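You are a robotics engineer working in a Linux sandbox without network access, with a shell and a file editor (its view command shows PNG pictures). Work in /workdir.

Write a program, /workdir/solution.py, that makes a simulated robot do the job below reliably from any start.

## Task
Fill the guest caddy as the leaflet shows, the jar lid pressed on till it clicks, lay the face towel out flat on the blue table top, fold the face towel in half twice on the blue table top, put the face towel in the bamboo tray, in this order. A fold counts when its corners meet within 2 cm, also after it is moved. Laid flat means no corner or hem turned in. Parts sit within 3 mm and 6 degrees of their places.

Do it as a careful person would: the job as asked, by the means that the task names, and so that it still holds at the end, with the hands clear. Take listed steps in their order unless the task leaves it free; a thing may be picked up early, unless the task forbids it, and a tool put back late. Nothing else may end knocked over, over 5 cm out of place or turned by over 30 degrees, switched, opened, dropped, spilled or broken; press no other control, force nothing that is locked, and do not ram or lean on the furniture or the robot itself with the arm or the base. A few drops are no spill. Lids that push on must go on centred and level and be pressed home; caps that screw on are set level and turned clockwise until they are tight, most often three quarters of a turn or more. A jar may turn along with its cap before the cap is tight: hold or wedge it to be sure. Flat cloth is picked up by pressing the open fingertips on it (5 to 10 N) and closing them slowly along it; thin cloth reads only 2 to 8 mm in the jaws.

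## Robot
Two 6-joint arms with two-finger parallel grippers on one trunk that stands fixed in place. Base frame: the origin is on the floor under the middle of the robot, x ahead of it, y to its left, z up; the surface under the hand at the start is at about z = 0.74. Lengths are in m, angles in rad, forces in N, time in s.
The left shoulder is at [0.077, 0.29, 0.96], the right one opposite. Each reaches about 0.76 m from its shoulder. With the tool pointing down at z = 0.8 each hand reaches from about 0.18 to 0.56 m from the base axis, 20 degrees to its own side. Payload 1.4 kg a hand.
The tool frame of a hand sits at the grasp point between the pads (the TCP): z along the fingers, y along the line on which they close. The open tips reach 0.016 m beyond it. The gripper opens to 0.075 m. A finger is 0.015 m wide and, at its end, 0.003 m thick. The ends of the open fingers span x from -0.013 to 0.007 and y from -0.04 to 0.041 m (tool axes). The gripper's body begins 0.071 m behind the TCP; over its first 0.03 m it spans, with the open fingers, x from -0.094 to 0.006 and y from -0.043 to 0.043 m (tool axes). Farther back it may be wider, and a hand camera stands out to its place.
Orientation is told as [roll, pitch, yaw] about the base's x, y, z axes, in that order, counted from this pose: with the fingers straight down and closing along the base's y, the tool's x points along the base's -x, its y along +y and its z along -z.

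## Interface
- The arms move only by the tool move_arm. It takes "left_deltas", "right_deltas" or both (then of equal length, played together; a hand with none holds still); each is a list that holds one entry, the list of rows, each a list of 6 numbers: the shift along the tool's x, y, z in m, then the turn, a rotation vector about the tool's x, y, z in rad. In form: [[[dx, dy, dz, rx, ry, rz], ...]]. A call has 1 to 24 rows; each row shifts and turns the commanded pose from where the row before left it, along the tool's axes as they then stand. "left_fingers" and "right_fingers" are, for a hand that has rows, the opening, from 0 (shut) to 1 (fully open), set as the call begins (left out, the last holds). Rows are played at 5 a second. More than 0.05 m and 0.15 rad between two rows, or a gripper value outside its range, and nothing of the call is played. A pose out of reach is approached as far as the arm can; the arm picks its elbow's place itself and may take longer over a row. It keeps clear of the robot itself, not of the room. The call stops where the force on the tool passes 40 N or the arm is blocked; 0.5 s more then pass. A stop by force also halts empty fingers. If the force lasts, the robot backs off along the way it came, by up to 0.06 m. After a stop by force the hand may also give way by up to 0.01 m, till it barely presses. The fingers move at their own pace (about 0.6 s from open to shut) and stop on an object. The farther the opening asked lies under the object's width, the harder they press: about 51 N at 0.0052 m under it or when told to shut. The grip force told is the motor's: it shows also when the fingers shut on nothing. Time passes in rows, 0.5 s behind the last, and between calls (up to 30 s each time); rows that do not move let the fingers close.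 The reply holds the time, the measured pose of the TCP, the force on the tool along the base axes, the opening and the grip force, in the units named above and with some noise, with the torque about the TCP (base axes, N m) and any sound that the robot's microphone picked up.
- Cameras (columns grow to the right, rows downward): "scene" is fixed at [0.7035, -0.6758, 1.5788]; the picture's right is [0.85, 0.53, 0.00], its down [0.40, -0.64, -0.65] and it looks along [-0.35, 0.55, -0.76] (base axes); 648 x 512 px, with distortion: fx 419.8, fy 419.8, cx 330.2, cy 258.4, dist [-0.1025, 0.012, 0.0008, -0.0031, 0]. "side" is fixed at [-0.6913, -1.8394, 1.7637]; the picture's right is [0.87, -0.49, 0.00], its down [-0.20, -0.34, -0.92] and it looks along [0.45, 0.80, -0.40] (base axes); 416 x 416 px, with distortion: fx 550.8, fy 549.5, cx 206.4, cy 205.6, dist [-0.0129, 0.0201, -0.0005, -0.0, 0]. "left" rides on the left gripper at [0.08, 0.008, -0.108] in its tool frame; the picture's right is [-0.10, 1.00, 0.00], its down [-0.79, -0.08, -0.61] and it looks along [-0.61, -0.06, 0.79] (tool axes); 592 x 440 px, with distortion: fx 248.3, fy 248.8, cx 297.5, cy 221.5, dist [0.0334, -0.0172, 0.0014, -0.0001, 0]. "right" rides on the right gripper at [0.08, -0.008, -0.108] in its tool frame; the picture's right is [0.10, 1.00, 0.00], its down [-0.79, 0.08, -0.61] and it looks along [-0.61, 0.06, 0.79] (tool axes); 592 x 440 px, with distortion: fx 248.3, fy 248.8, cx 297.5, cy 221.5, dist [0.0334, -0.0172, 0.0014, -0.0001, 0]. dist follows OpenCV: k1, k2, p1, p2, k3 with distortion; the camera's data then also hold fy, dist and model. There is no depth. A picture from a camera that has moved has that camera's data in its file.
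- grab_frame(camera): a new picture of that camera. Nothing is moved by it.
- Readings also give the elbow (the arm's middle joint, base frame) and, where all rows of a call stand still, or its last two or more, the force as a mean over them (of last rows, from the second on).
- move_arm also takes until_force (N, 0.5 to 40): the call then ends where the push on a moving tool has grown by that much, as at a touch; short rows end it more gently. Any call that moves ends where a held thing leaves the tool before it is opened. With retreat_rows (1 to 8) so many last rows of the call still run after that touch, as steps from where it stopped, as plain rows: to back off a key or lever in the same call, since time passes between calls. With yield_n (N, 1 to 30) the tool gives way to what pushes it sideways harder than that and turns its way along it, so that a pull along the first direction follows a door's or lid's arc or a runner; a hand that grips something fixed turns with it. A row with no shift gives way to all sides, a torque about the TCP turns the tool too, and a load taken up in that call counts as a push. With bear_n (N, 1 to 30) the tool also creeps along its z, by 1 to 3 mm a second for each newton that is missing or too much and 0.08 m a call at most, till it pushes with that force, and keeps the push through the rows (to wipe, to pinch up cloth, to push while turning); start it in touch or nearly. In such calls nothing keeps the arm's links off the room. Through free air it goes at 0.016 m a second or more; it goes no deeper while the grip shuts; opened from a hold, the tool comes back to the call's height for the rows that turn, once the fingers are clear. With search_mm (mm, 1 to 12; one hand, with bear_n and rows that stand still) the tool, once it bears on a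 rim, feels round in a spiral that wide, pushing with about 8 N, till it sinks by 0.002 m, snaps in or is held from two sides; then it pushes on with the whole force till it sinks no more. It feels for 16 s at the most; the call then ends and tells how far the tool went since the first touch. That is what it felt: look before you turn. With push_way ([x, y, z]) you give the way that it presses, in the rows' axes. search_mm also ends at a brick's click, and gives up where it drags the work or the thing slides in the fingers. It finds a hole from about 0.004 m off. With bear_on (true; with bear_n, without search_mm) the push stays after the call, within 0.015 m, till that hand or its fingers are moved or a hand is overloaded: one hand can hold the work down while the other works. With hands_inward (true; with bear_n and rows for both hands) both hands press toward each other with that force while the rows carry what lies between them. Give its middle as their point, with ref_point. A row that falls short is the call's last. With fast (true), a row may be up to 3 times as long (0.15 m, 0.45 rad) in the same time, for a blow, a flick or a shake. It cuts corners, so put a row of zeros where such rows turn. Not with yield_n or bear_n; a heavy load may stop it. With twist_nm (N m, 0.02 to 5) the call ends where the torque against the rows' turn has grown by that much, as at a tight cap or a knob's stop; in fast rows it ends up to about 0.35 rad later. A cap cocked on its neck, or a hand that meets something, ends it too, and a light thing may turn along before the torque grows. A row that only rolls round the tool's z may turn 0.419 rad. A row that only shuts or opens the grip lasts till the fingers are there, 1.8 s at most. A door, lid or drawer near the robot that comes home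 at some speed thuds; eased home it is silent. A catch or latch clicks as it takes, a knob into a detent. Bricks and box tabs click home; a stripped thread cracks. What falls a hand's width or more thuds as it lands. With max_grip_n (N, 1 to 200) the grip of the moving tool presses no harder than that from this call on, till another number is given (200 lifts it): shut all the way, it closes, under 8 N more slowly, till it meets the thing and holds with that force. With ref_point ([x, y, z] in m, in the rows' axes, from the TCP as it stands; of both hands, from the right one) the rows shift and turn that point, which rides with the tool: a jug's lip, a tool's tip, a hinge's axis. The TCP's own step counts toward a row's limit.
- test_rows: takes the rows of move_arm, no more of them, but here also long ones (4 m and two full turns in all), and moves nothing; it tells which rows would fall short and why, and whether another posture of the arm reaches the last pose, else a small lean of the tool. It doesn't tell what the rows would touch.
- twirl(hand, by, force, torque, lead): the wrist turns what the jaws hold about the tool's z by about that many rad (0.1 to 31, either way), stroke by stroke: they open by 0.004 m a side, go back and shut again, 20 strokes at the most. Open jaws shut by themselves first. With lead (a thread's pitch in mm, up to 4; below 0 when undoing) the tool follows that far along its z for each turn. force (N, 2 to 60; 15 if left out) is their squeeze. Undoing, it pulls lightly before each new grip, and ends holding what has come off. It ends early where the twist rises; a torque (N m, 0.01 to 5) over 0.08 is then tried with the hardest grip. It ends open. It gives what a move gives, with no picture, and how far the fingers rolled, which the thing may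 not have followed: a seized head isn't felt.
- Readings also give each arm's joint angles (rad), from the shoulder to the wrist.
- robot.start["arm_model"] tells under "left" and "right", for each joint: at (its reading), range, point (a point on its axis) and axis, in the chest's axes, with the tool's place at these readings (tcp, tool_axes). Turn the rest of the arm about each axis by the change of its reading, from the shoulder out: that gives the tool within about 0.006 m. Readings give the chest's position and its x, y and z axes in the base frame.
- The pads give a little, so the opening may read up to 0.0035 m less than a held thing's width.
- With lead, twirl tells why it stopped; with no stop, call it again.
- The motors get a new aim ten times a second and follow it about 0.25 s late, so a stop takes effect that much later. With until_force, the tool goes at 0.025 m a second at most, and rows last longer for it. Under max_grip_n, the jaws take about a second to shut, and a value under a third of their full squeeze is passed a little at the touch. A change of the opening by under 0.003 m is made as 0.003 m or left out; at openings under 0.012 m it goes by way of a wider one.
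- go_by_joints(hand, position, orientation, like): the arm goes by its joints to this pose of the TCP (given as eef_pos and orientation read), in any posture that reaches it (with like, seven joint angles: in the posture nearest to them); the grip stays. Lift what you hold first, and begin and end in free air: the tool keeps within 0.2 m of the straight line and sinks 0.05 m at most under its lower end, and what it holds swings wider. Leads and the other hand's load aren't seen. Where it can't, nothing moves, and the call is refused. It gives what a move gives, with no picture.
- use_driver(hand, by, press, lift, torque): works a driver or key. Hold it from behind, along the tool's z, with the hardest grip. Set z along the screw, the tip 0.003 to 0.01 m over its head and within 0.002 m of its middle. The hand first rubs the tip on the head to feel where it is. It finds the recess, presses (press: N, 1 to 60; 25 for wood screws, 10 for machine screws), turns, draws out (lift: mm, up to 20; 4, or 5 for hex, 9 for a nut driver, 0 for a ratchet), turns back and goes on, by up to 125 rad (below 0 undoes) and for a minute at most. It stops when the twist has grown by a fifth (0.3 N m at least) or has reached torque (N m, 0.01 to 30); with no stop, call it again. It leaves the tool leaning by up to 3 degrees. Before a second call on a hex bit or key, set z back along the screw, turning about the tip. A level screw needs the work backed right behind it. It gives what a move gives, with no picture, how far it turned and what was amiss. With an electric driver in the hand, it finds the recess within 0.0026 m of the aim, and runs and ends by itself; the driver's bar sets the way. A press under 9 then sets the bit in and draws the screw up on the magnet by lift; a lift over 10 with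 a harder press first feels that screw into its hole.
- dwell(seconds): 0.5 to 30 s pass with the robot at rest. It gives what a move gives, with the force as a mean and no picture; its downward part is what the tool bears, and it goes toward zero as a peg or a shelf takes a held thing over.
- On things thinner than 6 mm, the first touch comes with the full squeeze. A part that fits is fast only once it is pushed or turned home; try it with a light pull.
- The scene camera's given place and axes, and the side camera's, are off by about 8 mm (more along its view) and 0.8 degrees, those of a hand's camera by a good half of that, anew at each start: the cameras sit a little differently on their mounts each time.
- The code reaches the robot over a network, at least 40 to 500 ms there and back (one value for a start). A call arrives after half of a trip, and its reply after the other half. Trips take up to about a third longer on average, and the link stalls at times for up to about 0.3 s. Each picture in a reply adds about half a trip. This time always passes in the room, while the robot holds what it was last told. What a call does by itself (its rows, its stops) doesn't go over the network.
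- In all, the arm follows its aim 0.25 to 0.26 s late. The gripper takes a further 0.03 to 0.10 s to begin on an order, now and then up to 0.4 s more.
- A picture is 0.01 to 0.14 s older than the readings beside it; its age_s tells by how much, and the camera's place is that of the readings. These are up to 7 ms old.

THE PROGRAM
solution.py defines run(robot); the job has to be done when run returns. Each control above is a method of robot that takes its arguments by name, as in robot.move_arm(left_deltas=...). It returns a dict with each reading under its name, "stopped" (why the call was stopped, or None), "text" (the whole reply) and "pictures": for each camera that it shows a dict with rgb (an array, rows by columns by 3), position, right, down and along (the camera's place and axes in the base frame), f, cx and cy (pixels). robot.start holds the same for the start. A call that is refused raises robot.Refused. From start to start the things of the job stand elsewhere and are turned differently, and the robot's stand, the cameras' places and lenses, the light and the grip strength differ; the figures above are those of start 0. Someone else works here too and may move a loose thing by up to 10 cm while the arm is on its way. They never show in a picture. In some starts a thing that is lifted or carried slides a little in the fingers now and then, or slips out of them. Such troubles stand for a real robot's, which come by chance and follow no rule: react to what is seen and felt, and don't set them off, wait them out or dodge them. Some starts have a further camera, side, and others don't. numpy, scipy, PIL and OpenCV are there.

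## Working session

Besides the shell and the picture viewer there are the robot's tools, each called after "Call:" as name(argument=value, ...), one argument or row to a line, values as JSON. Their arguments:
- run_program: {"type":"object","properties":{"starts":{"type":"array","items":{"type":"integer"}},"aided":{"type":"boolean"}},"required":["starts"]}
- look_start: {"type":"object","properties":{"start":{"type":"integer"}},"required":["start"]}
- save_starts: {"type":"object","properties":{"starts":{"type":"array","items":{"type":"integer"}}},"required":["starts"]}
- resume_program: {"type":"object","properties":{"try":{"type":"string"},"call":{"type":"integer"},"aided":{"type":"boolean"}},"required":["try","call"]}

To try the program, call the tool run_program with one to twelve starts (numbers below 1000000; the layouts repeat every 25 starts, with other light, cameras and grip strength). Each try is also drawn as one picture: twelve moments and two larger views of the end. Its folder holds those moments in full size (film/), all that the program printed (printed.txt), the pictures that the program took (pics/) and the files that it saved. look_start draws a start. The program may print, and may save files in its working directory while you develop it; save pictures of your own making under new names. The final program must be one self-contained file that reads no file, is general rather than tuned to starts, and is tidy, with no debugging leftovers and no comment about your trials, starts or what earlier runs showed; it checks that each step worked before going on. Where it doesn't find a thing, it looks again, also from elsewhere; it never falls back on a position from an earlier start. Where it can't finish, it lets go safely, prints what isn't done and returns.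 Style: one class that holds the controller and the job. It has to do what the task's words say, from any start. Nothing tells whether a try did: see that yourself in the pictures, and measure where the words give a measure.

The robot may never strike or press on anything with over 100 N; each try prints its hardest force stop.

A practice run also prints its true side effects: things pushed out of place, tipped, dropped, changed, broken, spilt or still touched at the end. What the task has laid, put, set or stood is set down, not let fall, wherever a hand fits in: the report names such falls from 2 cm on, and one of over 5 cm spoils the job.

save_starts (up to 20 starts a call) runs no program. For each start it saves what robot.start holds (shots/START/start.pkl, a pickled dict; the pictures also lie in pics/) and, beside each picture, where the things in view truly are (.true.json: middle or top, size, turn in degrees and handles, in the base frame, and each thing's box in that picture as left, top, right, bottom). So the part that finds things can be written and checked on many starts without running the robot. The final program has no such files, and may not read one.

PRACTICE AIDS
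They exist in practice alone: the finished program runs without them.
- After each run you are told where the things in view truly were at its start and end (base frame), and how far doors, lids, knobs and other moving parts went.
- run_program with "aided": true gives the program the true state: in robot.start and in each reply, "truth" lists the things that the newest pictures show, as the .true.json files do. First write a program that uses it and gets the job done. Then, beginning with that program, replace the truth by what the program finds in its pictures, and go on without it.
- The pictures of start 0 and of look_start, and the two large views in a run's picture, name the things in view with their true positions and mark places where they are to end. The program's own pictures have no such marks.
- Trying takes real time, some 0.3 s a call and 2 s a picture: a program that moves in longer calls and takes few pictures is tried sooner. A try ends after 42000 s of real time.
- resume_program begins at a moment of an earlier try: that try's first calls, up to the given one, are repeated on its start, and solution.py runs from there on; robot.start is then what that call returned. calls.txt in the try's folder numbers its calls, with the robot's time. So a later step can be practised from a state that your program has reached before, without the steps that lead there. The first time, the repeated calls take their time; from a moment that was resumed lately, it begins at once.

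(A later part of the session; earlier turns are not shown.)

View /workdir/start0/pics/000_scene.png

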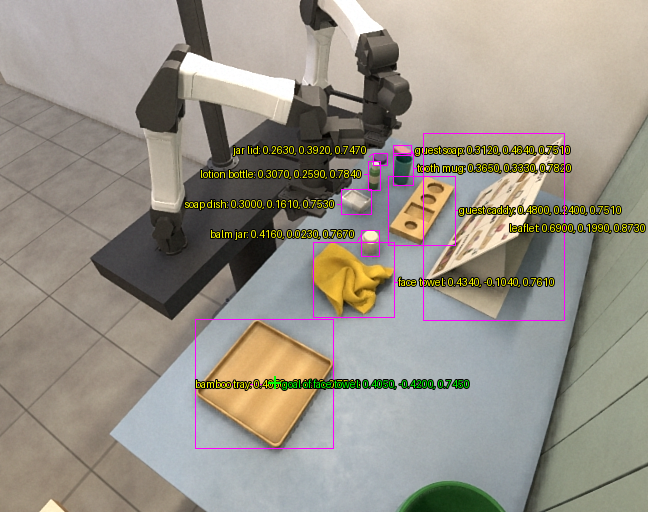

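```bash
cd /workdir; ls runs | grep -E '^01[01]'; dev/lg.sh 011 'DONE|TROUBLE|SEARCH|STOP|TEXT|Error' 170; cat dev/lib.py
```

```text
010_start15
010_start6
011_start13
011_start21
011_start4
011_start6
== 13
[35 58] insert DONE dish true rel seat [1.0,1.5,0.0] yaw 0 tilt 0 caddy [-4.5,3.3,0.0] 0.1deg
[57 88] insert DONE soap true rel seat [0.0,0.5,2.0] yaw 0 tilt 0 caddy [-4.4,3.4,0.0] 0.1deg
[79 119] insert DONE jar true rel seat [-1.0,-0.5,0.0] yaw -59 tilt 0 caddy [-4.5,3.0,0.0] 0.1deg
[105 158] insert DONE lid true rel seat [-1.0,0.5,4.0] yaw 57 tilt 0 caddy [-4.8,3.1,0.0] 0.1deg
[123 201] play SEARCH true rel seat [-1.0,0.5,13.0] yaw 36 tilt 3
[128 206] insert DONE bottle true rel seat [-1.0,-0.5,16.0] yaw 35 tilt 4 caddy [-4.8,3.1,0.0] 0.1deg
[170 291] TROUBLE in pick the mug does not stay put
== 21
[35 43] insert DONE dish true rel seat [-1.0,0.5,0.0] yaw 0 tilt 0 caddy [0.7,2.1,0.0] -0.9deg
[57 67] insert DONE soap true rel seat [-2.0,0.5,2.0] yaw -1 tilt 0 caddy [0.7,2.5,0.0] -0.9deg
[79 93] insert DONE jar true rel seat [-1.0,0.5,0.0] yaw 73 tilt 0 caddy [0.1,2.3,0.0] -0.8deg
[102 121] insert DONE lid true rel seat [-1.0,0.5,4.0] yaw 3 tilt 0 caddy [1.6,3.6,0.0] -0.8deg
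[135 162] insert DONE bottle true rel seat [-1.0,0.5,0.0] yaw -66 tilt 0 caddy [1.4,1.6,0.0] -0.8deg
[156 186] insert DONE mug true rel seat [-1.0,0.5,0.0] yaw 45 tilt 0 caddy [1.2,2.6,0.0] -0.8deg
== 4
[36 46] insert DONE dish true rel seat [-1.0,1.5,0.0] yaw 1 tilt 0 caddy [-0.4,1.9,0.0] 0.3deg
[59 71] insert DONE soap true rel seat [-1.0,1.5,2.0] yaw -1 tilt 0 caddy [-0.7,1.6,0.0] 0.2deg
[81 100] insert DONE jar true rel seat [-1.0,-0.5,0.0] yaw 18 tilt 0 caddy [-1.1,3.2,0.0] -0.6deg
[113 153] insert DONE lid true rel seat [-1.0,-0.5,4.0] yaw -81 tilt 0 caddy [-1.5,3.1,0.0] -0.5deg
[136 180] insert DONE bottle true rel seat [-1.0,0.5,0.0] yaw -26 tilt 0 caddy [-1.4,4.8,0.0] -0.4deg
[158 205] insert DONE mug true rel seat [-1.0,-0.5,0.0] yaw 19 tilt 0 caddy [-1.5,5.0,0.0] -0.4deg
== 6
[36 56] insert DONE dish true rel seat [-1.0,0.5,0.0] yaw 0 tilt 0 caddy [1.5,-5.5,0.0] -0.6deg
[53 81] insert DONE soap true rel seat [-4.0,-0.5,2.0] yaw 0 tilt 0 caddy [1.2,-6.1,0.0] -0.6deg
[70 119] STOP stopped in row 2 (left hand): it sank and bears again,or is held from two sides; the commanded pose is now the measured one
[70 119] play SEARCH true rel seat [-2.0,0.5,0.0] yaw -22 tilt 2
[75 124] insert DONE jar true rel seat [-1.0,0.5,0.0] yaw -22 tilt 0 caddy [0.8,-6.7,0.0] -0.8deg
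[99 155] insert DONE lid true rel seat [-1.0,0.5,4.0] yaw -82 tilt 0 caddy [0.7,-6.9,0.0] -0.6deg
[120 182] insert DONE bottle true rel seat [-1.0,-0.5,0.0] yaw 47 tilt 0 caddy [0.4,-5.7,0.0] -0.4deg
[142 225] play SEARCH true rel seat [-3.0,-3.5,11.0] yaw -54 tilt 3
[147 230] insert DONE mug true rel seat [-3.0,1.5,-1.0] yaw -52 tilt 4 caddy [0.3,-5.4,0.0] -0.4deg
import glob,sys,pickle,json,os,time
sys.path.insert(0,'/workdir/dev')
open('/tmp/all.py','w').write(''.join(open(_f).read() for _f in sorted(glob.glob('/workdir/src/*.py'))))
exec(compile(open('/tmp/all.py').read(),'/tmp/all.py','exec'))
from cam import load, truth
from montage import montage
np.set_printoptions(precision=2,suppress=True,linewidth=200)
NAMES={'soap dish':'dish','guest soap':'soap','balm jar':'jar','jar lid':'lid','lotion bottle':'bottle','tooth mug':'mug','guest caddy':'caddy','bamboo tray':'tray','leaflet':'leaflet'}
def rpy(o): return Rotation.from_euler('xyz',o).as_matrix()@DOWN
def bgr(v): return np.ascontiguousarray(np.clip(v['rgb'] if isinstance(v,dict) else v.rgb,0,255).astype(np.uint8)[...,::-1])
def true_pose(t):
    return np.array([t['centre'][0],t['centre'][1],t['foot_top_z'][0]]),yawed(np.radians(t['yaw']+90))
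def big(v,s=3): return cv2.resize(bgr(v),None,fx=s,fy=s,interpolation=cv2.INTER_CUBIC)
def dots(o,uv,s=3,col=(0,0,255),r=1):
    for a in np.reshape(uv,(-1,2)):
        if np.abs(a).max()<5000: cv2.circle(o,tuple(((a+0.5)*s-0.5).round().astype(int).tolist()),r,col,-1)

def log(*a): print(*a)
def run_log(r):
    D=pickle.load(open(glob.glob(f'/workdir/runs/{r}/log.pkl')[0],'rb'))
    for n,kw,rr in D['calls']:
        for p in (rr.get('pictures') or {}).values(): p['rgb']=cv2.imdecode(p['rgb'],1)
    return D
class Fake:
    def __init__(s,start): s.start=start
    def grab_frame(s,camera): return s.r
def replay(r,upto=None):
    "yields (call number, job, view, reply) for each hand picture"
    D=run_log(r); rb=Fake(D['start']); J=GuestCaddyJob(rb)
    for i,(n,kw,rr) in enumerate(D['calls'][:upto]):
        if n=='grab_frame':
            if kw['camera'] in HANDS: rb.r=rr; yield i+1,J,J.look(kw['camera']),rr
        elif 'left_eef_pos' in rr: J.reading=rr
def top(views,c,half=0.25,z=0.744,s=1000):
    g=np.moveaxis(np.mgrid[c[0]+half:c[0]-half:-1/s,c[1]+half:c[1]-half:-1/s],0,-1)
    ims=[sample(v.rgb,project(v,np.dstack([g,np.full(g.shape[:2],z)]))) for v in views]
    o=np.ascontiguousarray(np.max(ims,0).astype(np.uint8)[...,::-1])
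    return o,(lambda p:((np.array(c[:2])+half-np.array(p)[...,:2])*s)[...,::-1])
def towel_truth(rr): return next((t for t in rr.get('truth') or [] if t['name']=='face towel'),None)
def draw_cloth(views,cl,t=None,half=0.22):
    o,px=top(views,cl.middle,half)
    dots(o,px(cl.points[cl.seen][::4]),1,(0,255,0),0); dots(o,px(cl.points[~cl.seen][::4]),1,(0,0,255),1)
    for c in cloth_corners(cl):
        cv2.line(o,tuple(px(c.xy).astype(int).tolist()),tuple(px(c.xy+.03*c.inward).astype(int).tolist()),(255,0,0),2); cv2.putText(o,'%.1f'%c.doubt,tuple((px(c.xy-.01*c.inward)+[-20,0]).astype(int).tolist()),0,.4,(120,0,0),1)
    H=hems(cl)[:2]
    for k,h in enumerate(H):
        a,b=[px(e.xy).astype(int) for e in h.ends]; cv2.line(o,tuple(a.tolist()),tuple(b.tolist()),(255,0,255),2-k); cv2.putText(o,'%.1f'%h.doubt,tuple(((a+b)//2).tolist()),0,.5,(0,0,0),2)
    if t:
        for i,c in enumerate(t['own_corners']): dots(o,px(c),1,(0,0,255),3); cv2.putText(o,str(i),tuple((px(c)+4).astype(int).tolist()),0,.5,(0,0,255),1)
    return o
def layout(s):
    T={}
    for k in (s%25+25,s%25):
        if k<40: T.update(truth(k))
    return T
class Replayer:
    "feeds a run's logged replies to the present code, whatever it asks; stops at the first call of another kind"
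    Refused=RuntimeError
    def __init__(s,r): s.D=run_log(r); s.start=s.D['start']; s.i=0
def states(r):
    return pickle.load(open(f'/workdir/runs/{r}/states.pkl','rb'))
def job_at(D,S,k):
    "the job as it was just before grab_frame call k, with a robot that returns that picture"
    J=GuestCaddyJob.__new__(GuestCaddyJob); vars(J).update(pickle.loads(S[k])); J.robot=Fake(D['start']); J.robot.r=D['calls'][k-1][2]
    if 'arms' not in D: D['arms']=GuestCaddyJob(J.robot).arms
    J.arms=D['arms']; return J
def restore(r,call,D=None):
    D=D or run_log(r); J=job_at(D,states(r),call)
    return J,D['calls'][call-1][1]['camera'],J.robot.r
def overlay(J,v,s=2,crop=(0,300)):
    o=big(v,s)
    for n,t in J.things.items():
        if n in J.held: g=J.held[n]; t=Record(p=v.tcp+v.tool@g.p,axes=v.tool@g.axes)
        if overlap(v,n,v.dark.astype(np.float32),v.dark*0,t.p,t.axes)[1]<.05: continue
        pts=bright_edges(v,n,t.p,t.axes)[0] if len(SHAPES[n].edges) else outline(v,n,t.p,t.axes)[0]
        dots(o,project(v,pts),s,(0,0,255) if n in J.held else (255,0,0),1)
    return o[crop[0]*s:crop[1]*s]
```

```bash
cd /workdir; d=$(ls -d runs/011_start* | head -1); echo $d; sed 's/array//g; s/np.float64//g; s/, /,/g' $d/log.txt | cut -c1-200 | head -90
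```

```text
runs/011_start13
[12 17] see_part dish 0.78
[12 17] see_part soap 0.88
[12 17] see_part jar 0.81
[12 17] see_part lid 0.83
[12 17] see_part bottle 0.71
[12 17] see_part mug 0.73
[12 17] find ['caddy [-4.6,3.2,0.0] 0.2deg','tray [-2.6,3.0,0.0] 0.2deg','dish [-0.7,3.6,0.0] -0.9deg','soap [-2.1,3.7,0.0] 2.3deg','jar [-2.8,1.2,0.0]','lid [-0.5,4.8,0.0]','bottle [-2.8,2.4,0.0]','m
[13 24] plan_hold dish {'pitch': 0.15,'yaw': -0.208,'put_yaw': 0.004,'take': 0.014,'put': 0.014}
[15 28] see_part dish 0.59
[15 28] fit_part dish [-3.7,2.4,0.0] 0.8deg share 0.71 n 104 ['caddy']
[18 32] settle err [-1.5,0.2,-3.0] 
[19 32] fit_part dish [-2.9,2.2,0.0] 0.7deg share 0.44 n 63 []
[20 39] grip [(0.0539,24.6)]
[23 43] see_held dish twist [3.8,-3.6,8.7] [0.3,0.8,-0.5] share 0.64 n 67 ['caddy'] est rel seat [-3.7,1.9,25.1] true rel seat [-4.0,2.5,24.0] yaw 0 tilt 1
[24 45] settle err [0.3,-0.4,-0.5] true rel seat [0.0,1.5,22.0] yaw 1 tilt 0
[25 45] see_held dish twist [-1.3,-5.6,-4.6] [-0.2,0.2,0.1] share 0.60 n 61 ['caddy'] est rel seat [1.0,0.4,21.5] true rel seat [0.0,1.5,21.0] yaw 1 tilt 0
[29 50] settle err [-0.2,-0.4,-0.3] true rel seat [-1.0,0.5,21.0] yaw 0 tilt 1
[30 53] go press 4.0 err [0.9,0.9,5.3] F [0.5 0.5 7.5] true rel seat [1.0,1.5,6.0] yaw 0 tilt 1
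[33 56] grip [(0.0619,0.1)]
[35 58] insert DONE dish true rel seat [1.0,1.5,0.0] yaw 0 tilt 0 caddy [-4.5,3.3,0.0] 0.1deg
[35 58] plan_hold soap {'pitch': 0.15,'yaw': -0.553,'put_yaw': 0.002,'take': 0.013,'put': 0.014}
[37 61] see_part soap 0.87
[37 61] fit_part soap [-4.2,1.7,0.0] 0.3deg share 0.90 n 95 []
[39 65] settle err [-1.8,-0.3,-1.1] 
[40 65] fit_part soap [-4.0,1.8,0.0] 0.5deg share 0.94 n 99 []
[41 68] grip [(0.0365,22.5)]
[44 73] see_held soap twist [-1.5,13.9,0.4] [0.9,0.5,1.0] share 0.71 n 15 ['caddy'] est rel seat [-1.7,3.7,27.5] true rel seat [-2.0,4.5,27.0] yaw 0 tilt 1
[48 78] settle err [0.6,0.4,-1.9] true rel seat [0.0,1.5,17.0] yaw 0 tilt 0
[49 78] see_held soap twist [-0.4,-1.9,4.5] [0.6,-0.2,0.2] share 0.88 n 21 ['caddy'] est rel seat [-0.4,0.6,17.6] true rel seat [0.0,1.5,17.0] yaw 0 tilt 0
[51 81] settle err [0.5,-0.3,0.8] true rel seat [1.0,0.5,21.0] yaw 0 tilt 0
[52 83] go press 4.0 err [-1.6,-0.0,0.7] F [-2.3 -0.1  6.4] true rel seat [0.0,0.5,2.0] yaw 0 tilt 0
[55 86] grip [(0.0473,0.1)]
[57 88] insert DONE soap true rel seat [0.0,0.5,2.0] yaw 0 tilt 0 caddy [-4.4,3.4,0.0] 0.1deg
[57 88] plan_hold jar {'pitch': 0.0,'yaw': -0.034,'put_yaw': -1.05,'take': 0.014,'put': 0.012}
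[59 91] see_part jar 0.73
[59 91] fit_part jar [-5.7,1.6,0.0] share 0.62 n 57 ['caddy']
[60 94] settle err [0.1,0.0,3.9] 
[61 94] fit_part jar [-5.8,1.0,0.0] share 0.54 n 59 []
[62 97] grip [(0.0434,23.0)]
[65 102] see_held jar twist [-1.9,-9.4,-0.1] [-2.1,-0.1,0.0] share 0.19 n 11 ['caddy'] est rel seat [-1.7,-1.1,24.3] true rel seat [-2.0,-0.5,27.0] yaw -59 tilt 0
[69 107] settle err [-1.4,1.0,-4.3] true rel seat [0.0,0.5,19.0] yaw -59 tilt 0
[70 107] see_held jar twist [0.0,8.1,0.3] [-0.8,0.0,-0.2] share 0.03 n 2 ['caddy'] est rel seat [-0.2,0.2,17.5] true rel seat [0.0,0.5,19.0] yaw -59 tilt 0
[73 111] settle err [-0.4,-0.7,-0.1] true rel seat [1.0,-0.5,24.0] yaw -59 tilt 1
[74 114] go press 4.0 err [-1.6,0.7,-3.2] F [-1.6 -0.2  4.5] true rel seat [-1.0,-0.5,0.0] yaw -59 tilt 0
[77 117] grip [(0.0544,0.0)]
[79 119] insert DONE jar true rel seat [-1.0,-0.5,0.0] yaw -59 tilt 0 caddy [-4.5,3.0,0.0] 0.1deg
[79 119] plan_hold lid {'pitch': 0.0,'yaw': 0.006,'put_yaw': 0.749,'take': 0.014,'put': 0.012}
[81 123] see_part lid 0.85
[81 123] fit_part lid [-4.5,3.2,0.0] share 0.49 n 43 ['caddy']
[83 127] settle err [0.3,-0.0,-0.6] 
[84 127] fit_part lid [-4.2,1.8,0.0] share 0.57 n 50 []
[85 130] grip [(0.0442,24.9)]
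[88 134] see_held lid twist [0.2,-13.1,0.1] [-1.9,-0.3,0.1] share 0.96 n 27 ['caddy'] est rel seat [1.6,0.8,28.3] true rel seat [0.0,1.5,31.0] yaw 60 tilt 0
[92 140] settle err [2.0,-0.4,-0.4] true rel seat [0.0,0.5,22.0] yaw 61 tilt 1
[93 140] see_held lid twist [0.0,-10.8,0.0] [-0.8,-0.1,0.8] share 1.00 n 28 ['caddy'] est rel seat [2.0,0.3,18.3] true rel seat [0.0,0.5,22.0] yaw 61 tilt 1
[96 144] settle err [-0.8,0.4,-0.3] true rel seat [-3.0,-1.5,23.0] yaw 61 tilt 2
[97 146] go press 4.0 err [1.2,0.6,0.7] F [1.9 0.4 7. ] true rel seat [-1.0,-0.5,5.0] yaw 60 tilt 0
[99 149] go press 12.0 err [-0.1,0.9,-2.8] F [-2.9 -0.1 13.3] true rel seat [-1.0,-0.5,4.0] yaw 60 tilt 0
[100 151] go press 22.0 err [-2.0,1.3,-2.7] F [ 5.7 -0.2 22.2] true rel seat [-1.0,-0.5,4.0] yaw 60 tilt 0
[101 153] go press 32.0 err [-2.7,-0.5,-8.1] F [-1.   0.7 29.4] true rel seat [-1.0,-0.5,4.0] yaw 58 tilt 0
[103 156] grip [(0.056,0.1)]
[105 158] insert DONE lid true rel seat [-1.0,0.5,4.0] yaw 57 tilt 0 caddy [-4.8,3.1,0.0] 0.1deg
[105 158] plan_hold bottle {'pitch': 0.15,'yaw': -0.11,'put_yaw': -0.115,'take': 0.014,'put': 0.014}
[107 162] see_part bottle 0.66
[107 162] fit_part bottle [-4.4,0.6,0.0] share 0.60 n 57 []
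[108 164] settle err [-1.5,-0.9,0.7] 
[109 164] fit_part bottle [-4.4,0.6,0.0] share 0.40 n 50 []
[110 167] grip [(0.03,21.8)]
[113 172] see_held bottle twist [0.0,0.1,-0.0] [-0.0,0.0,0.0] share 0.00 n 0 [] est rel seat [-4.5,-0.0,26.9] true rel seat [-6.0,1.5,28.0] yaw 38 tilt 1
[115 175] settle err [-0.2,0.5,-1.7] true rel seat [-2.0,0.5,22.0] yaw 38 tilt 0
[116 175] see_held bottle twist [-0.0,-0.1,0.0] [0.0,-0.0,-0.0] share 0.00 n 0 [] est rel seat [0.1,0.6,20.3] true rel seat [-2.0,0.5,22.0] yaw 38 tilt 0
[120 181] settle err [0.0,-0.5,2.4] true rel seat [-2.0,0.5,26.0] yaw 38 tilt 0
[121 183] go press 4.0 err [2.0,1.3,11.9] F [-1.1  0.2 10.1] true rel seat [1.0,1.5,15.0] yaw 38 tilt 1
[123 201] play SEARCH true rel seat [-1.0,0.5,13.0] yaw 36 tilt 3
[126 204] grip [(0.0419,0.2)]
[128 206] insert DONE bottle true rel seat [-1.0,-0.5,16.0] yaw 35 tilt 4 caddy [-4.8,3.1,0.0] 0.1deg
[128 206] plan_hold mug {'pitch': 0.0,'yaw': 0.13,'put_yaw': -1.122,'take': 0.014,'put': 0.012}
[130 211] see_part mug NOT FOUND
[138 228] see_part mug 0.64
[138 228] find ['caddy [-5.0,3.1,0.0] 0.0deg','tray [-3.2,3.1,0.0] 0.1deg','dish [-5.4,2.9,0.0] 0.1deg','soap [-4.4,2.9,-2.0] 0.1deg','jar [-3.4,3.6,0.0]','lid [-3.6,3.4,-4.0]','bottle [-3.6,3.6,-16.0
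[138 228] plan_hold mug {'pitch': 0.0,'yaw': 0.128,'put_yaw': -1.122,'take': 0.014,'put': 0.012}
[140 231] see_part mug NOT FOUND
[148 248] see_part mug 0.63
[148 248] find ['caddy [-5.1,3.0,0.0] 0.0deg','tray [-3.2,3.0,0.0] 0.1deg','dish [-5.4,2.9,0.0] 0.1deg','soap [-4.4,2.9,-2.0] 0.1deg','jar [-3.4,3.6,0.0]','lid [-3.6,3.4,-4.0]','bottle [-3.6,3.6,-16.0
[148 248] plan_hold mug {'pitch': 0.0,'yaw': 0.124,'put_yaw': -1.122,'take': 0.014,'put': 0.012}
[150 251] see_part mug NOT FOUND
[158 267] see_part mug 0.64
[158 267] find ['caddy [-5.1,2.9,0.0] 0.0deg','tray [-3.1,3.1,0.0] 0.1deg','dish [-5.4,2.9,0.0] 0.1deg','soap [-4.4,2.9,-2.0] 0.1deg','jar [-3.4,3.6,0.0]','lid [-3.6,3.4,-4.0]','bottle [-3.6,3.6,-16.0
[158 267] plan_hold mug {'pitch': 0.0,'yaw': 0.128,'put_yaw': -1.122,'take': 0.014,'put': 0.012}
[160 271] see_part mug NOT FOUND
```

```bash
cd /workdir/dev; ls ../runs/011_start13; cat montage.py; cat > t_ov.py <<'E'
from lib import *
cols=int(sys.argv[1]); ims=[]; Ds={}
for a in sys.argv[2:]:
    r,*ks=a.split(':'); r=r.replace('_','_start'); D=Ds.setdefault(r,run_log(r))
    for k in ks:
        J,h,rr=restore(r,int(k),D); v=J.look(h)
        for n in J.held: f=J.see_held(v,n); print(r,k,n,'%.2f'%f.share,f.count)
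        o=overlay(J,v,2,(0,330))[:,192:992] if not os.environ.get('RAW') else big(v,2)[:660,192:992]
        o=np.ascontiguousarray(o); cv2.putText(o,a.split(':')[0]+':'+k,(5,25),0,.9,(0,0,255),2); ims.append(cv2.resize(o,None,fx=float(os.environ.get('S',.75)),fy=float(os.environ.get('S',.75)),interpolation=cv2.INTER_AREA))
while len(ims)%cols: ims.append(ims[0]*0)
cv2.imwrite('/workdir/view/a.png',np.vstack([np.hstack(ims[i:i+cols]) for i in range(0,len(ims),cols)]))
E
python t_ov.py 3 011_13:25:49:70:93:116:130; python - <<'E'
import pickle
D=pickle.load(open('/workdir/runs/011_start13/log.pkl','rb'))
for i in range(96,102):
    n,kw,r=D['calls'][i]; print(i+1,n,{k:v for k,v in r.items() if not k.startswith(('left','right','chest')) and k not in('pictures','truth','text')})
E
```

```text
calls.txt
film
film.png
log.pkl
log.txt
pics
printed.txt
solution.py
import cv2,sys,numpy as np
def montage(files,cols,out,scale=1.0,crop=None,labels=None):
    ims=[]
    for i,f in enumerate(files):
        im=cv2.imread(f) if isinstance(f,str) else f.copy()
        if crop: im=im[crop[1]:crop[3],crop[0]:crop[2]]
        im=cv2.resize(im,None,fx=scale,fy=scale,interpolation=cv2.INTER_AREA if scale<1 else cv2.INTER_CUBIC)
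        lab=labels[i] if labels else (f if isinstance(f,str) else '')
        cv2.putText(im,str(lab)[-40:],(4,14),cv2.FONT_HERSHEY_SIMPLEX,0.5,(0,0,255),1,cv2.LINE_AA)
        ims.append(im)
    h=max(i.shape[0] for i in ims); w=max(i.shape[1] for i in ims)
    rows=(len(ims)+cols-1)//cols
    M=np.zeros((rows*h,cols*w,3),np.uint8)
    for k,im in enumerate(ims):
        M[k//cols*h:k//cols*h+im.shape[0],k%cols*w:k%cols*w+im.shape[1]]=im
    cv2.imwrite(out,M)
if __name__=='__main__':
    montage(sys.argv[4:],int(sys.argv[2]),sys.argv[1],float(sys.argv[3]))
97 move_arm {'stopped': None, 'time_s': 146.2}
98 grab_frame {'stopped': None, 'taken': ''}
99 move_arm {'stopped': None, 'time_s': 148.7, 'heard': 'snap'}
100 move_arm {'stopped': None, 'time_s': 150.7}
101 move_arm {'stopped': None, 'time_s': 152.9}
102 move_arm {'stopped': None, 'time_s': 154.9}Traceback (most recent call last):
  File "/workdir/dev/t_ov.py", line 6, in <module>
    J,h,rr=restore(r,int(k),D); v=J.look(h)
           ~~~~~~~^^^^^^^^^^^^
  File "/workdir/dev/lib.py", line 68, in restore
    D=D or run_log(r); J=job_at(D,states(r),call)
                                  ~~~~~~^^^
  File "/workdir/dev/lib.py", line 61, in states
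    return pickle.load(open(f'/workdir/runs/{r}/states.pkl','rb'))
                       ~~~~^^^^^^^^^^^^^^^^^^^^^^^^^^^^^^^^^^^^^^
FileNotFoundError: [Errno 2] No such file or directory: '/workdir/runs/011_start13/states.pkl'
```

```bash
cd /workdir/dev; cat > t_raw.py <<'E'
from lib import *
cols=int(sys.argv[1]); ims=[]; S=float(os.environ.get('S',1.3))
for a in sys.argv[2:]:
    r,*ks=a.split(':'); D=run_log(r.replace('_','_start'))
    for k in ks:
        p=list(D['calls'][int(k)-1][2]['pictures'].values())[0]
        ims.append(cv2.putText(cv2.resize(bgr(p)[:340,100:500],None,fx=S,fy=S),r+':'+k,(5,20),0,.7,(0,0,255),2))
while len(ims)%cols: ims.append(ims[0]*0)
cv2.imwrite('/workdir/view/a.png',np.vstack([np.hstack(ims[i:i+cols]) for i in range(0,len(ims),cols)]))
E
python t_raw.py 3 011_13:25:49:70:93:116:130 011_6:136:140:147
```

```text
Traceback (most recent call last):
  File "/workdir/dev/t_raw.py", line 6, in <module>
    p=list(D['calls'][int(k)-1][2]['pictures'].values())[0]
      ~~~~~~~~~~~~~~~~~~~~~~~~~~~~~~~~~~~~~~~~~~~~~~~~~~^^^
IndexError: list index out of range
```

View /workdir/view/a.png

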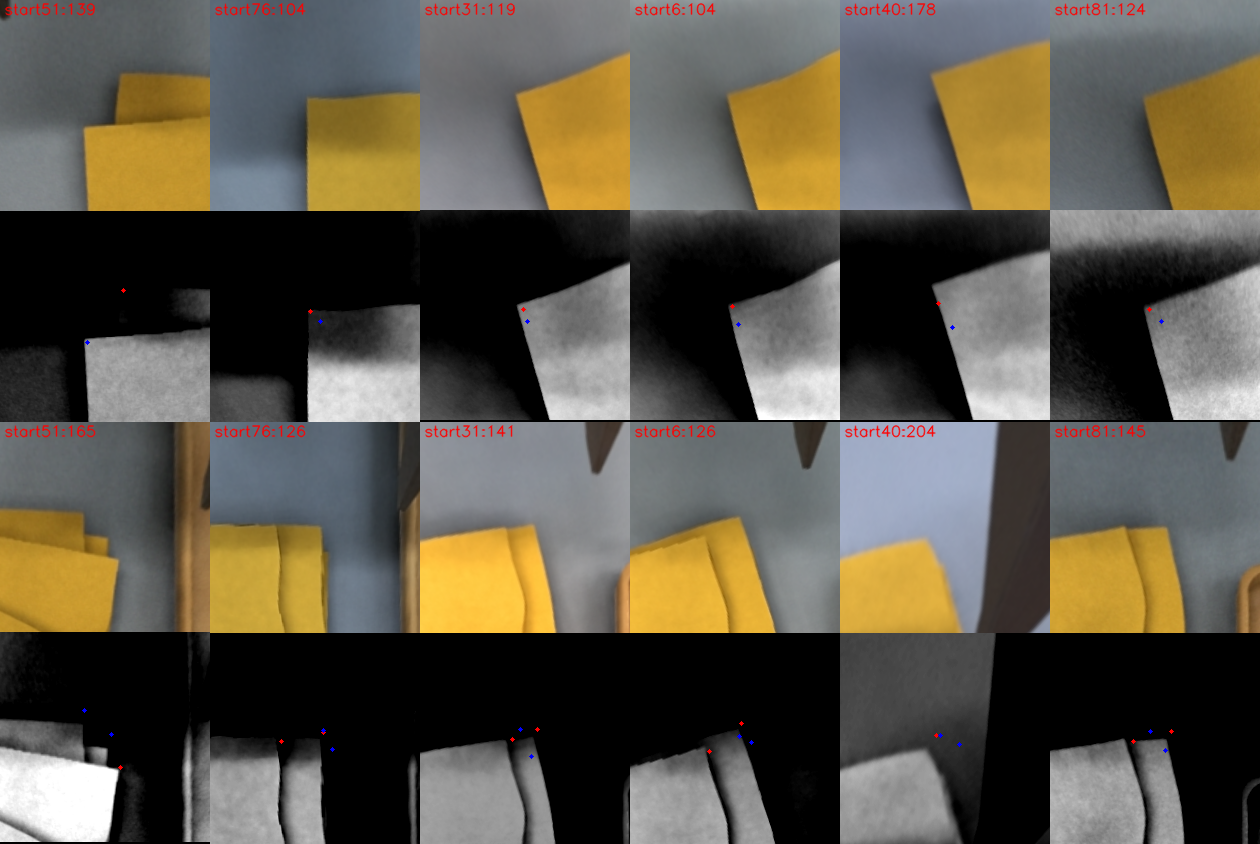

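```bash
cd /workdir/dev; sed -i "s/p=list(D\['calls'\]\[int(k)-1\]\[2\]\['pictures'\].values())\[0\]/p=[list(c[2]['pictures'].values())[0] for c in D['calls'][:int(k)] if c[2].get('pictures')][-1]/" t_raw.py; S=1.1 python t_raw.py 3 011_13:25:49:70:93:116:130 011_6:138:141:147
```

```text
(no output)
```

View /workdir/view/a.png

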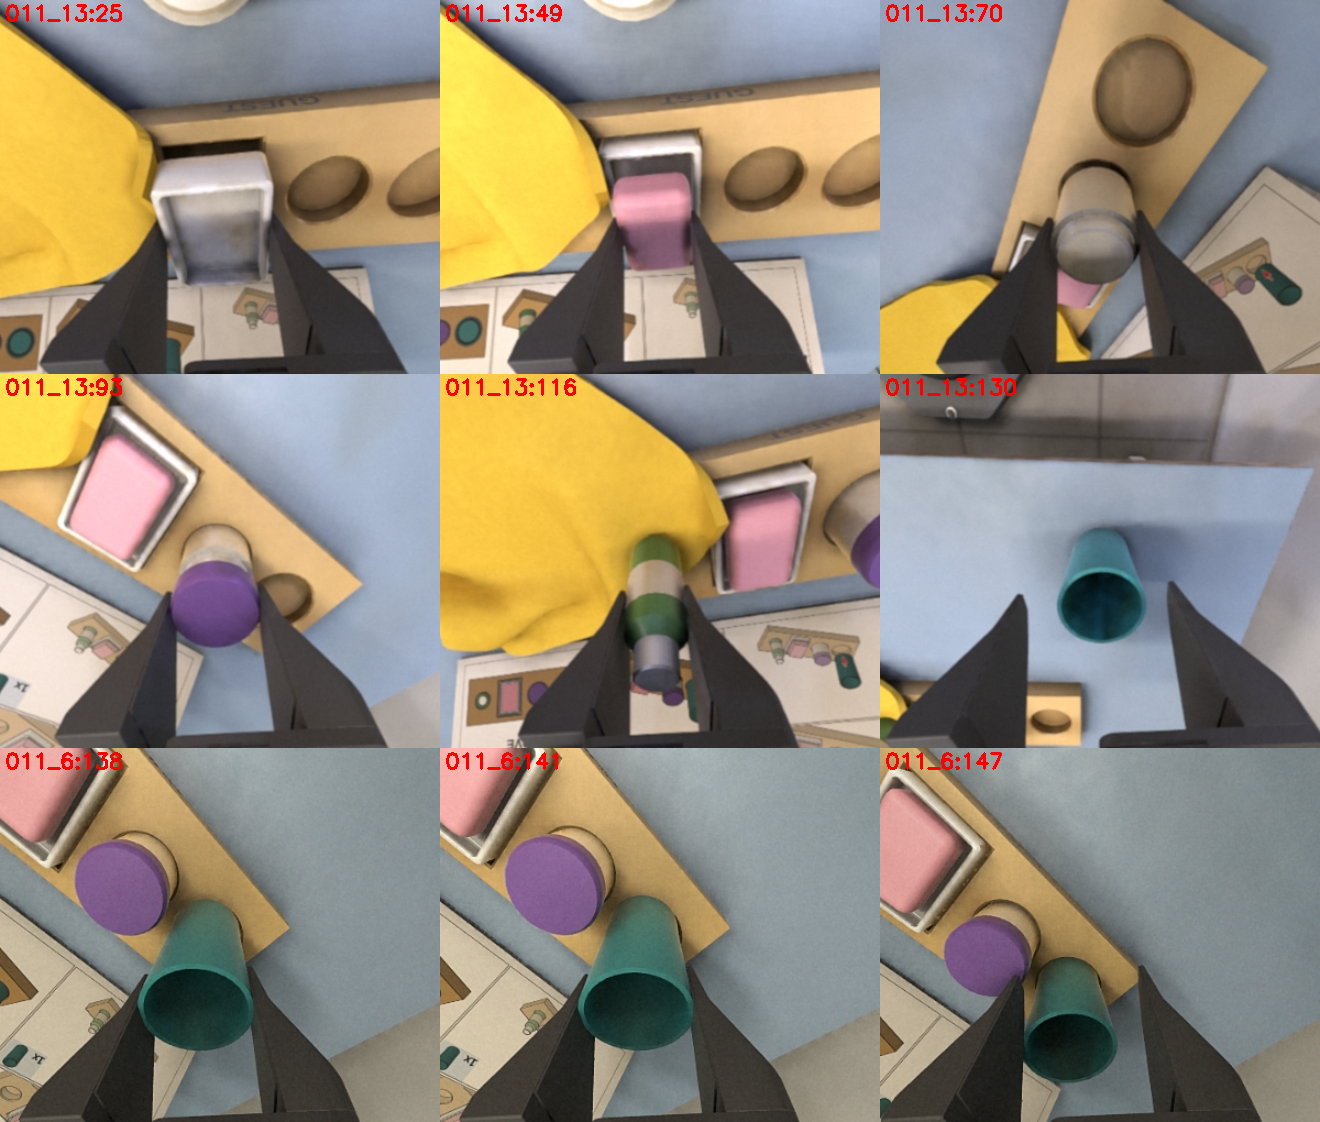

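```bash
cd /workdir/dev; cat > t_lays.py <<'E'
from lib import *
ims=[]
for s in range(25):
    st=load(s); v=make_view(st['pictures']['scene']); T=layout(s)
    g=np.moveaxis(np.mgrid[.68:.14:-1/480,.62:-.3:-1/400],0,-1)
    o=np.ascontiguousarray(sample(v.rgb,project(v,np.dstack([g,np.full(g.shape[:2],.75)]))).astype(np.uint8)[...,::-1])
    for k,t in T.items():
        if NAMES.get(k) in SEATS:
            p=t['centre']; cv2.putText(o,NAMES[k][0],(int((.62-p[1])*400)-4,int((.68-p[0])*480)+4),0,.45,(0,0,255),1)
    ims.append(cv2.putText(o,str(s),(5,20),0,.7,(0,0,255),2))
cv2.imwrite('/workdir/view/a.png',np.vstack([np.hstack(ims[i:i+5]) for i in range(0,25,5)]))
E
python t_lays.py
```

```text
(no output)
```

View /workdir/view/a.png

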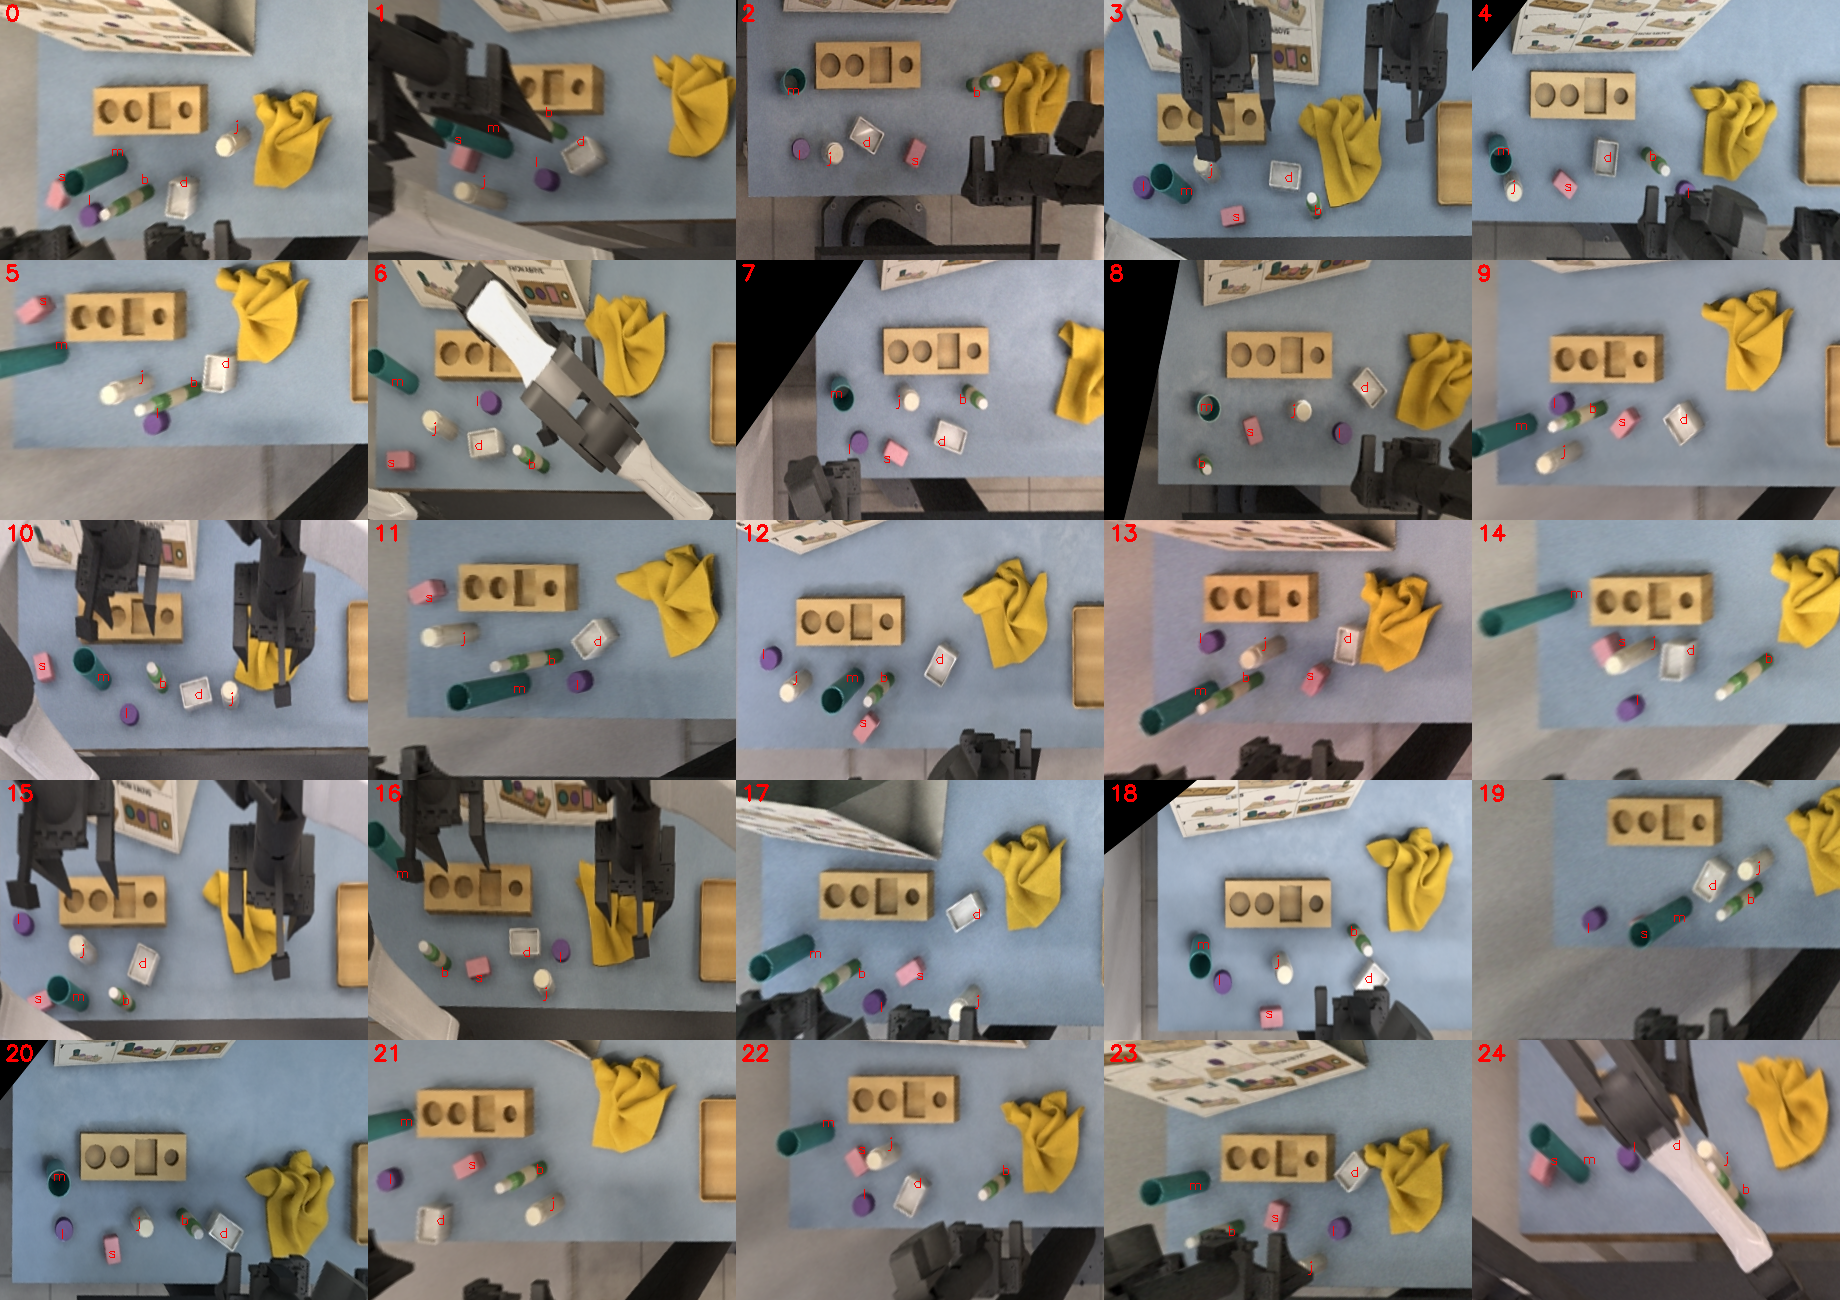

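```bash
cd /workdir/dev; cat > t_own.py <<'E'
from lib import *
from scipy.ndimage import gaussian_filter
def own_mask(view, name, p, axes, hidden):
    canvas = np.zeros_like(hidden)
    draw_bodies(canvas, view, SHAPES[name].bodies, p, axes)
    core, wider, widest = (cv2.morphologyEx(canvas, how, np.ones((size, size), np.uint8)) for how, size in
                           ((cv2.MORPH_ERODE, 7), (cv2.MORPH_DILATE, 9), (cv2.MORPH_DILATE, 41)))
    bins = tuple(np.clip(values / step + 24, 0, 47).astype(int) for values, step in
                 ((view.red, 0.04), (view.blue, 0.05), (view.light, 0.2)))
    counts = np.zeros((2, 48, 48, 48), np.float32)
    for count, region in zip(counts, (core, widest - wider)):
        np.add.at(count, tuple(b[region > hidden] for b in bins), 1.0)
    inside, outside = gaussian_filter(counts, (0, 0.7, 0.7, 0.7))
    return (inside / (inside + outside + 0.3))[bins]
def fit2(view,name,p,axes,spread,hidden):
    st=None
    for spans in ((9,5),(4,3,2,2)):
        mask=own_mask(view,name,*((st.p,st.axes) if st else (p,axes)),hidden)
        st=fit_edges(view,lambda here,turned,span:[(*outline(view,name,here,turned),mask)],p,axes,spread,spans,hidden,st)
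    return st,mask
rng=np.random.default_rng(0); ims=[]; R={}
for r in ('011_start6','011_start13','011_start21','011_start4'):
    D=run_log(r)
    for k,J,v,rr in replay(r):
        if v.hand!='left' or 'caddy' not in v.landmarks or k<15: continue
        T={NAMES.get(t['name']):t for t in rr['truth']}
        if 'caddy' not in T: continue
        cp,ca=true_pose(T['caddy']); C=J.things['caddy']; M=C.axes@ca.T
        P={n:(C.p+M@(true_pose(T[n])[0]-cp),M@true_pose(T[n])[1]) for n in SEATS if n in T and 'centre' in T[n]}
        for n,(p,a) in P.items():
            if norm(p[:2]-v.tcp[:2])<.02 and abs(J.reading['left_opening']-HOLDS[n].width)<.004 and abs(v.tcp[2]-.016-p[2]-HOLDS[n].height)<.008:
                hid=hidden_by(v,[]); 
                S=np.kron(np.eye(2),v.tool); S=S@np.diag([0.01,0.04,0.02,0.003,0.0007,0.002])**2@S.T
                for d in ([0,0,0],[.003,0,0],[-.003,0,0]):
                    p0=p+v.tool@d
                    f1=fit_thing(v,n,p0,a,S,hid); f2,m=fit2(v,n,p0,a,S,hid)
                    R.setdefault(n,[]).append([*((f1.p-p)@v.tool*1000)[[0,2]],f1.share,f1.count,*((f2.p-p)@v.tool*1000)[[0,2]],f2.share,f2.count])
                if len([1 for i in ims if i[0]==(r,n)])<1:
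                    o=np.dstack([(m*255).astype(np.uint8)]*3)//2+bgr(v)//2; dots(o,project(v,outline(v,n,f2.p,f2.axes)[0]),1,(0,0,255),0); ims.append(((r,n),o[100:300,200:400]))
for n,a in R.items():
    a=np.array(a); print(n,len(a),'mean',a.mean(0),'sd',a.std(0)[[0,1,4,5]])
montage([i[1] for i in ims],6,'/workdir/view/a.png',1.3,labels=[i[0][0][9:]+i[0][1] for i in ims])
E
python t_own.py
```

```text
dish 27 mean [-1.65  0.34  0.75 79.07 -1.11  0.19  0.76 81.19] sd [1.25 0.98 1.86 1.32]
soap 27 mean [-0.73  0.02  0.83 56.19 -0.69  0.02  0.84 58.07] sd [0.51 0.89 0.8  1.07]
jar 36 mean [-0.64 -0.01  0.24 18.25 -0.8  -0.48  0.81 58.92] sd [1.86 0.9  2.06 1.45]
lid 30 mean [-1.58  2.51  0.88 48.57 -1.44  2.28  0.85 47.73] sd [0.62 0.78 0.8  1.17]
bottle 6 mean [-0.52  0.2   0.66 44.17 -0.44  0.19  0.92 61.  ] sd [0.64 0.18 0.61 0.1 ]
```

View /workdir/view/a.png

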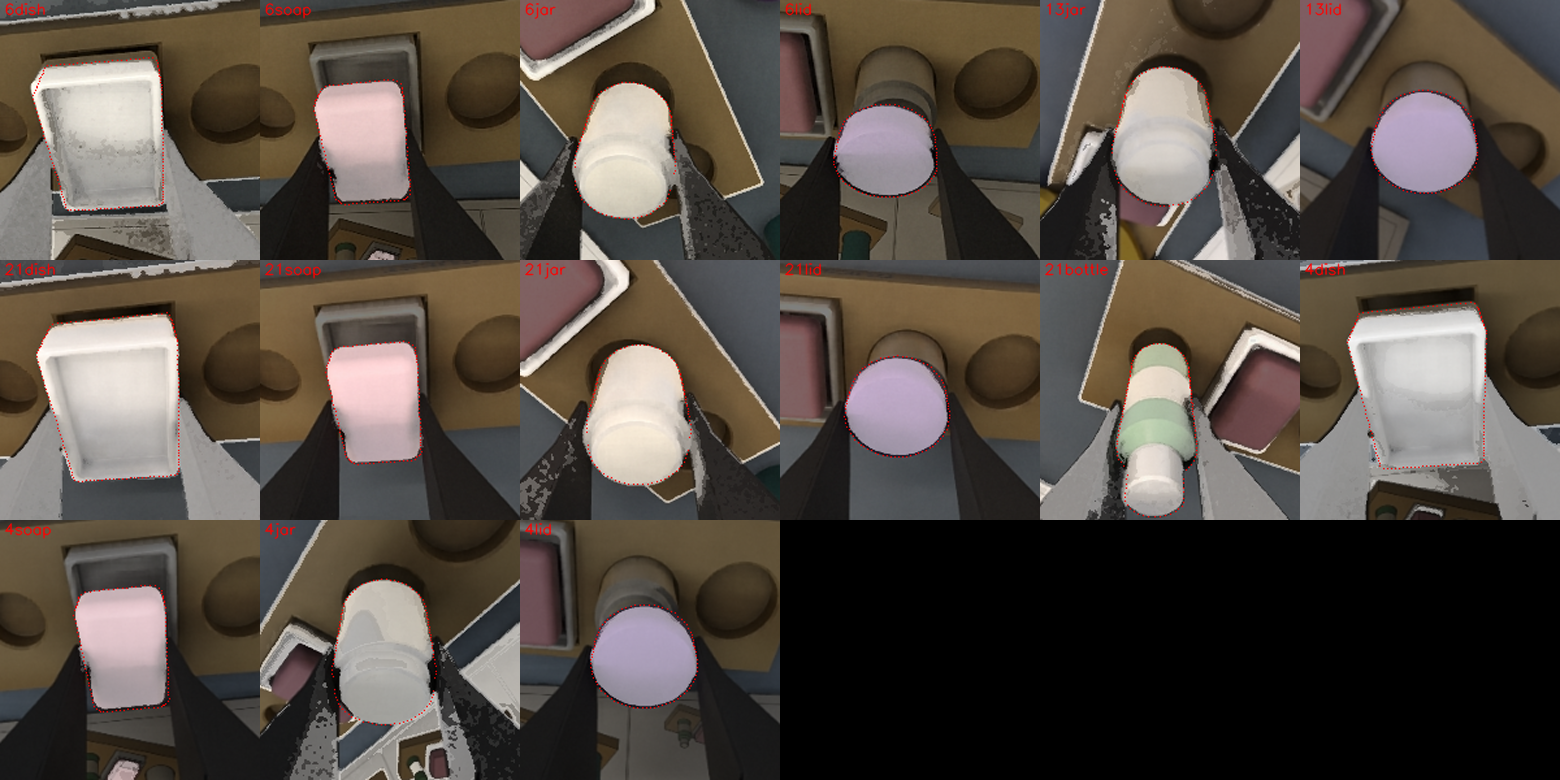

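```bash
cd /workdir/dev; python - <<'E'
from lib import *
T=layout(4)
for k,t in T.items():
    if NAMES.get(k) in SEATS: print(k,{a:b for a,b in t.items() if a not in('name','box')})
E
sed -i 's/^for n,a in R.items():/for n in ("jar","dish"): print(np.array(R[n])[:,[4,5,6]].reshape(-1,9))\nfor n,a in R.items():/' t_own.py; python t_own.py | head -22
```

```text
tooth mug {'centre': [0.366, 0.548, 0.782], 'size': [0.054, 0.054, 0.085], 'yaw': -108.0, 'tilt': 0, 'foot_top_z': [0.74, 0.825]}
balm jar {'centre': [0.291, 0.512, 0.767], 'size': [0.044, 0.043, 0.054], 'yaw': 6.0, 'tilt': 0, 'foot_top_z': [0.74, 0.794]}
soap dish {'centre': [0.352, 0.281, 0.753], 'size': [0.052, 0.072, 0.026], 'yaw': -96.0, 'tilt': 0, 'foot_top_z': [0.74, 0.766]}
lotion bottle {'centre': [0.353, 0.168, 0.784], 'size': [0.032, 0.031, 0.089], 'yaw': -121.0, 'tilt': 0, 'foot_top_z': [0.74, 0.829]}
guest soap {'centre': [0.292, 0.38, 0.751], 'size': [0.037, 0.056, 0.022], 'yaw': 144.0, 'tilt': 0, 'foot_top_z': [0.74, 0.762]}
jar lid {'centre': [0.277, 0.073, 0.747], 'size': [0.046, 0.046, 0.015], 'yaw': -48.0, 'tilt': 0, 'foot_top_z': [0.74, 0.755]}
[[ 1.27 -0.67  0.92  1.3  -0.71  0.92  1.25 -0.63  0.92]
 [-0.97 -0.52  0.95 -0.93 -0.57  0.95 -0.99 -0.48  0.95]
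 [-1.16  0.2   0.52 -0.66  0.19  0.51 -2.    0.85  0.58]
 [ 0.25 -0.25  0.95  0.27 -0.28  0.95  0.23 -0.23  0.95]
 [-0.48 -0.97  0.91 -0.44 -1.02  0.95 -0.51 -0.94  0.91]
 [-3.27  1.31  0.54 -2.57  0.92  0.54 -4.71  2.23  0.66]
 [ 1.4  -0.95  0.86  1.43 -0.96  0.85  1.39 -0.96  0.86]
 [ 1.96 -1.54  0.91  2.   -1.6   0.89  1.94 -1.51  0.91]
 [-4.95  2.05  0.77 -4.81  1.75  0.77 -5.09  2.38  0.75]
 [-0.43 -0.31  0.96 -0.41 -0.31  0.96 -0.46 -0.3   0.96]
 [ 0.19 -0.64  0.92  0.22 -0.65  0.92  0.17 -0.63  0.92]
 [-3.5  -3.16  0.43 -2.03 -5.24  0.4  -3.69 -2.99  0.43]]
[[-0.91 -0.01  0.94 -0.87 -0.05  0.94 -3.42  1.3   0.72]
 [-1.48 -2.71  0.77 -1.47 -2.73  0.77 -4.09 -1.64  0.67]
 [-0.92  0.61  0.67 -0.9   0.59  0.68 -3.15  1.74  0.82]
 [-0.49  0.23  0.89 -0.47  0.21  0.89 -0.52  0.23  0.89]
 [-0.52 -0.27  0.91  3.83 -1.52  0.6  -0.54 -0.26  0.92]
 [-1.11  0.78  0.64 -1.1   0.76  0.64 -3.68  1.94  0.79]
 [-0.76  0.73  0.86 -0.74  0.71  0.87 -1.02  0.72  0.81]
 [-0.54  0.87  0.84  4.45 -2.58  0.48 -1.93  1.53  0.59]
 [-3.17  1.61  0.73 -1.17  0.55  0.6  -3.4   1.86  0.68]]
dish 27 mean [-1.65  0.34  0.75 79.07 -1.11  0.19  0.76 81.19] sd [1.25 0.98 1.86 1.32]
```

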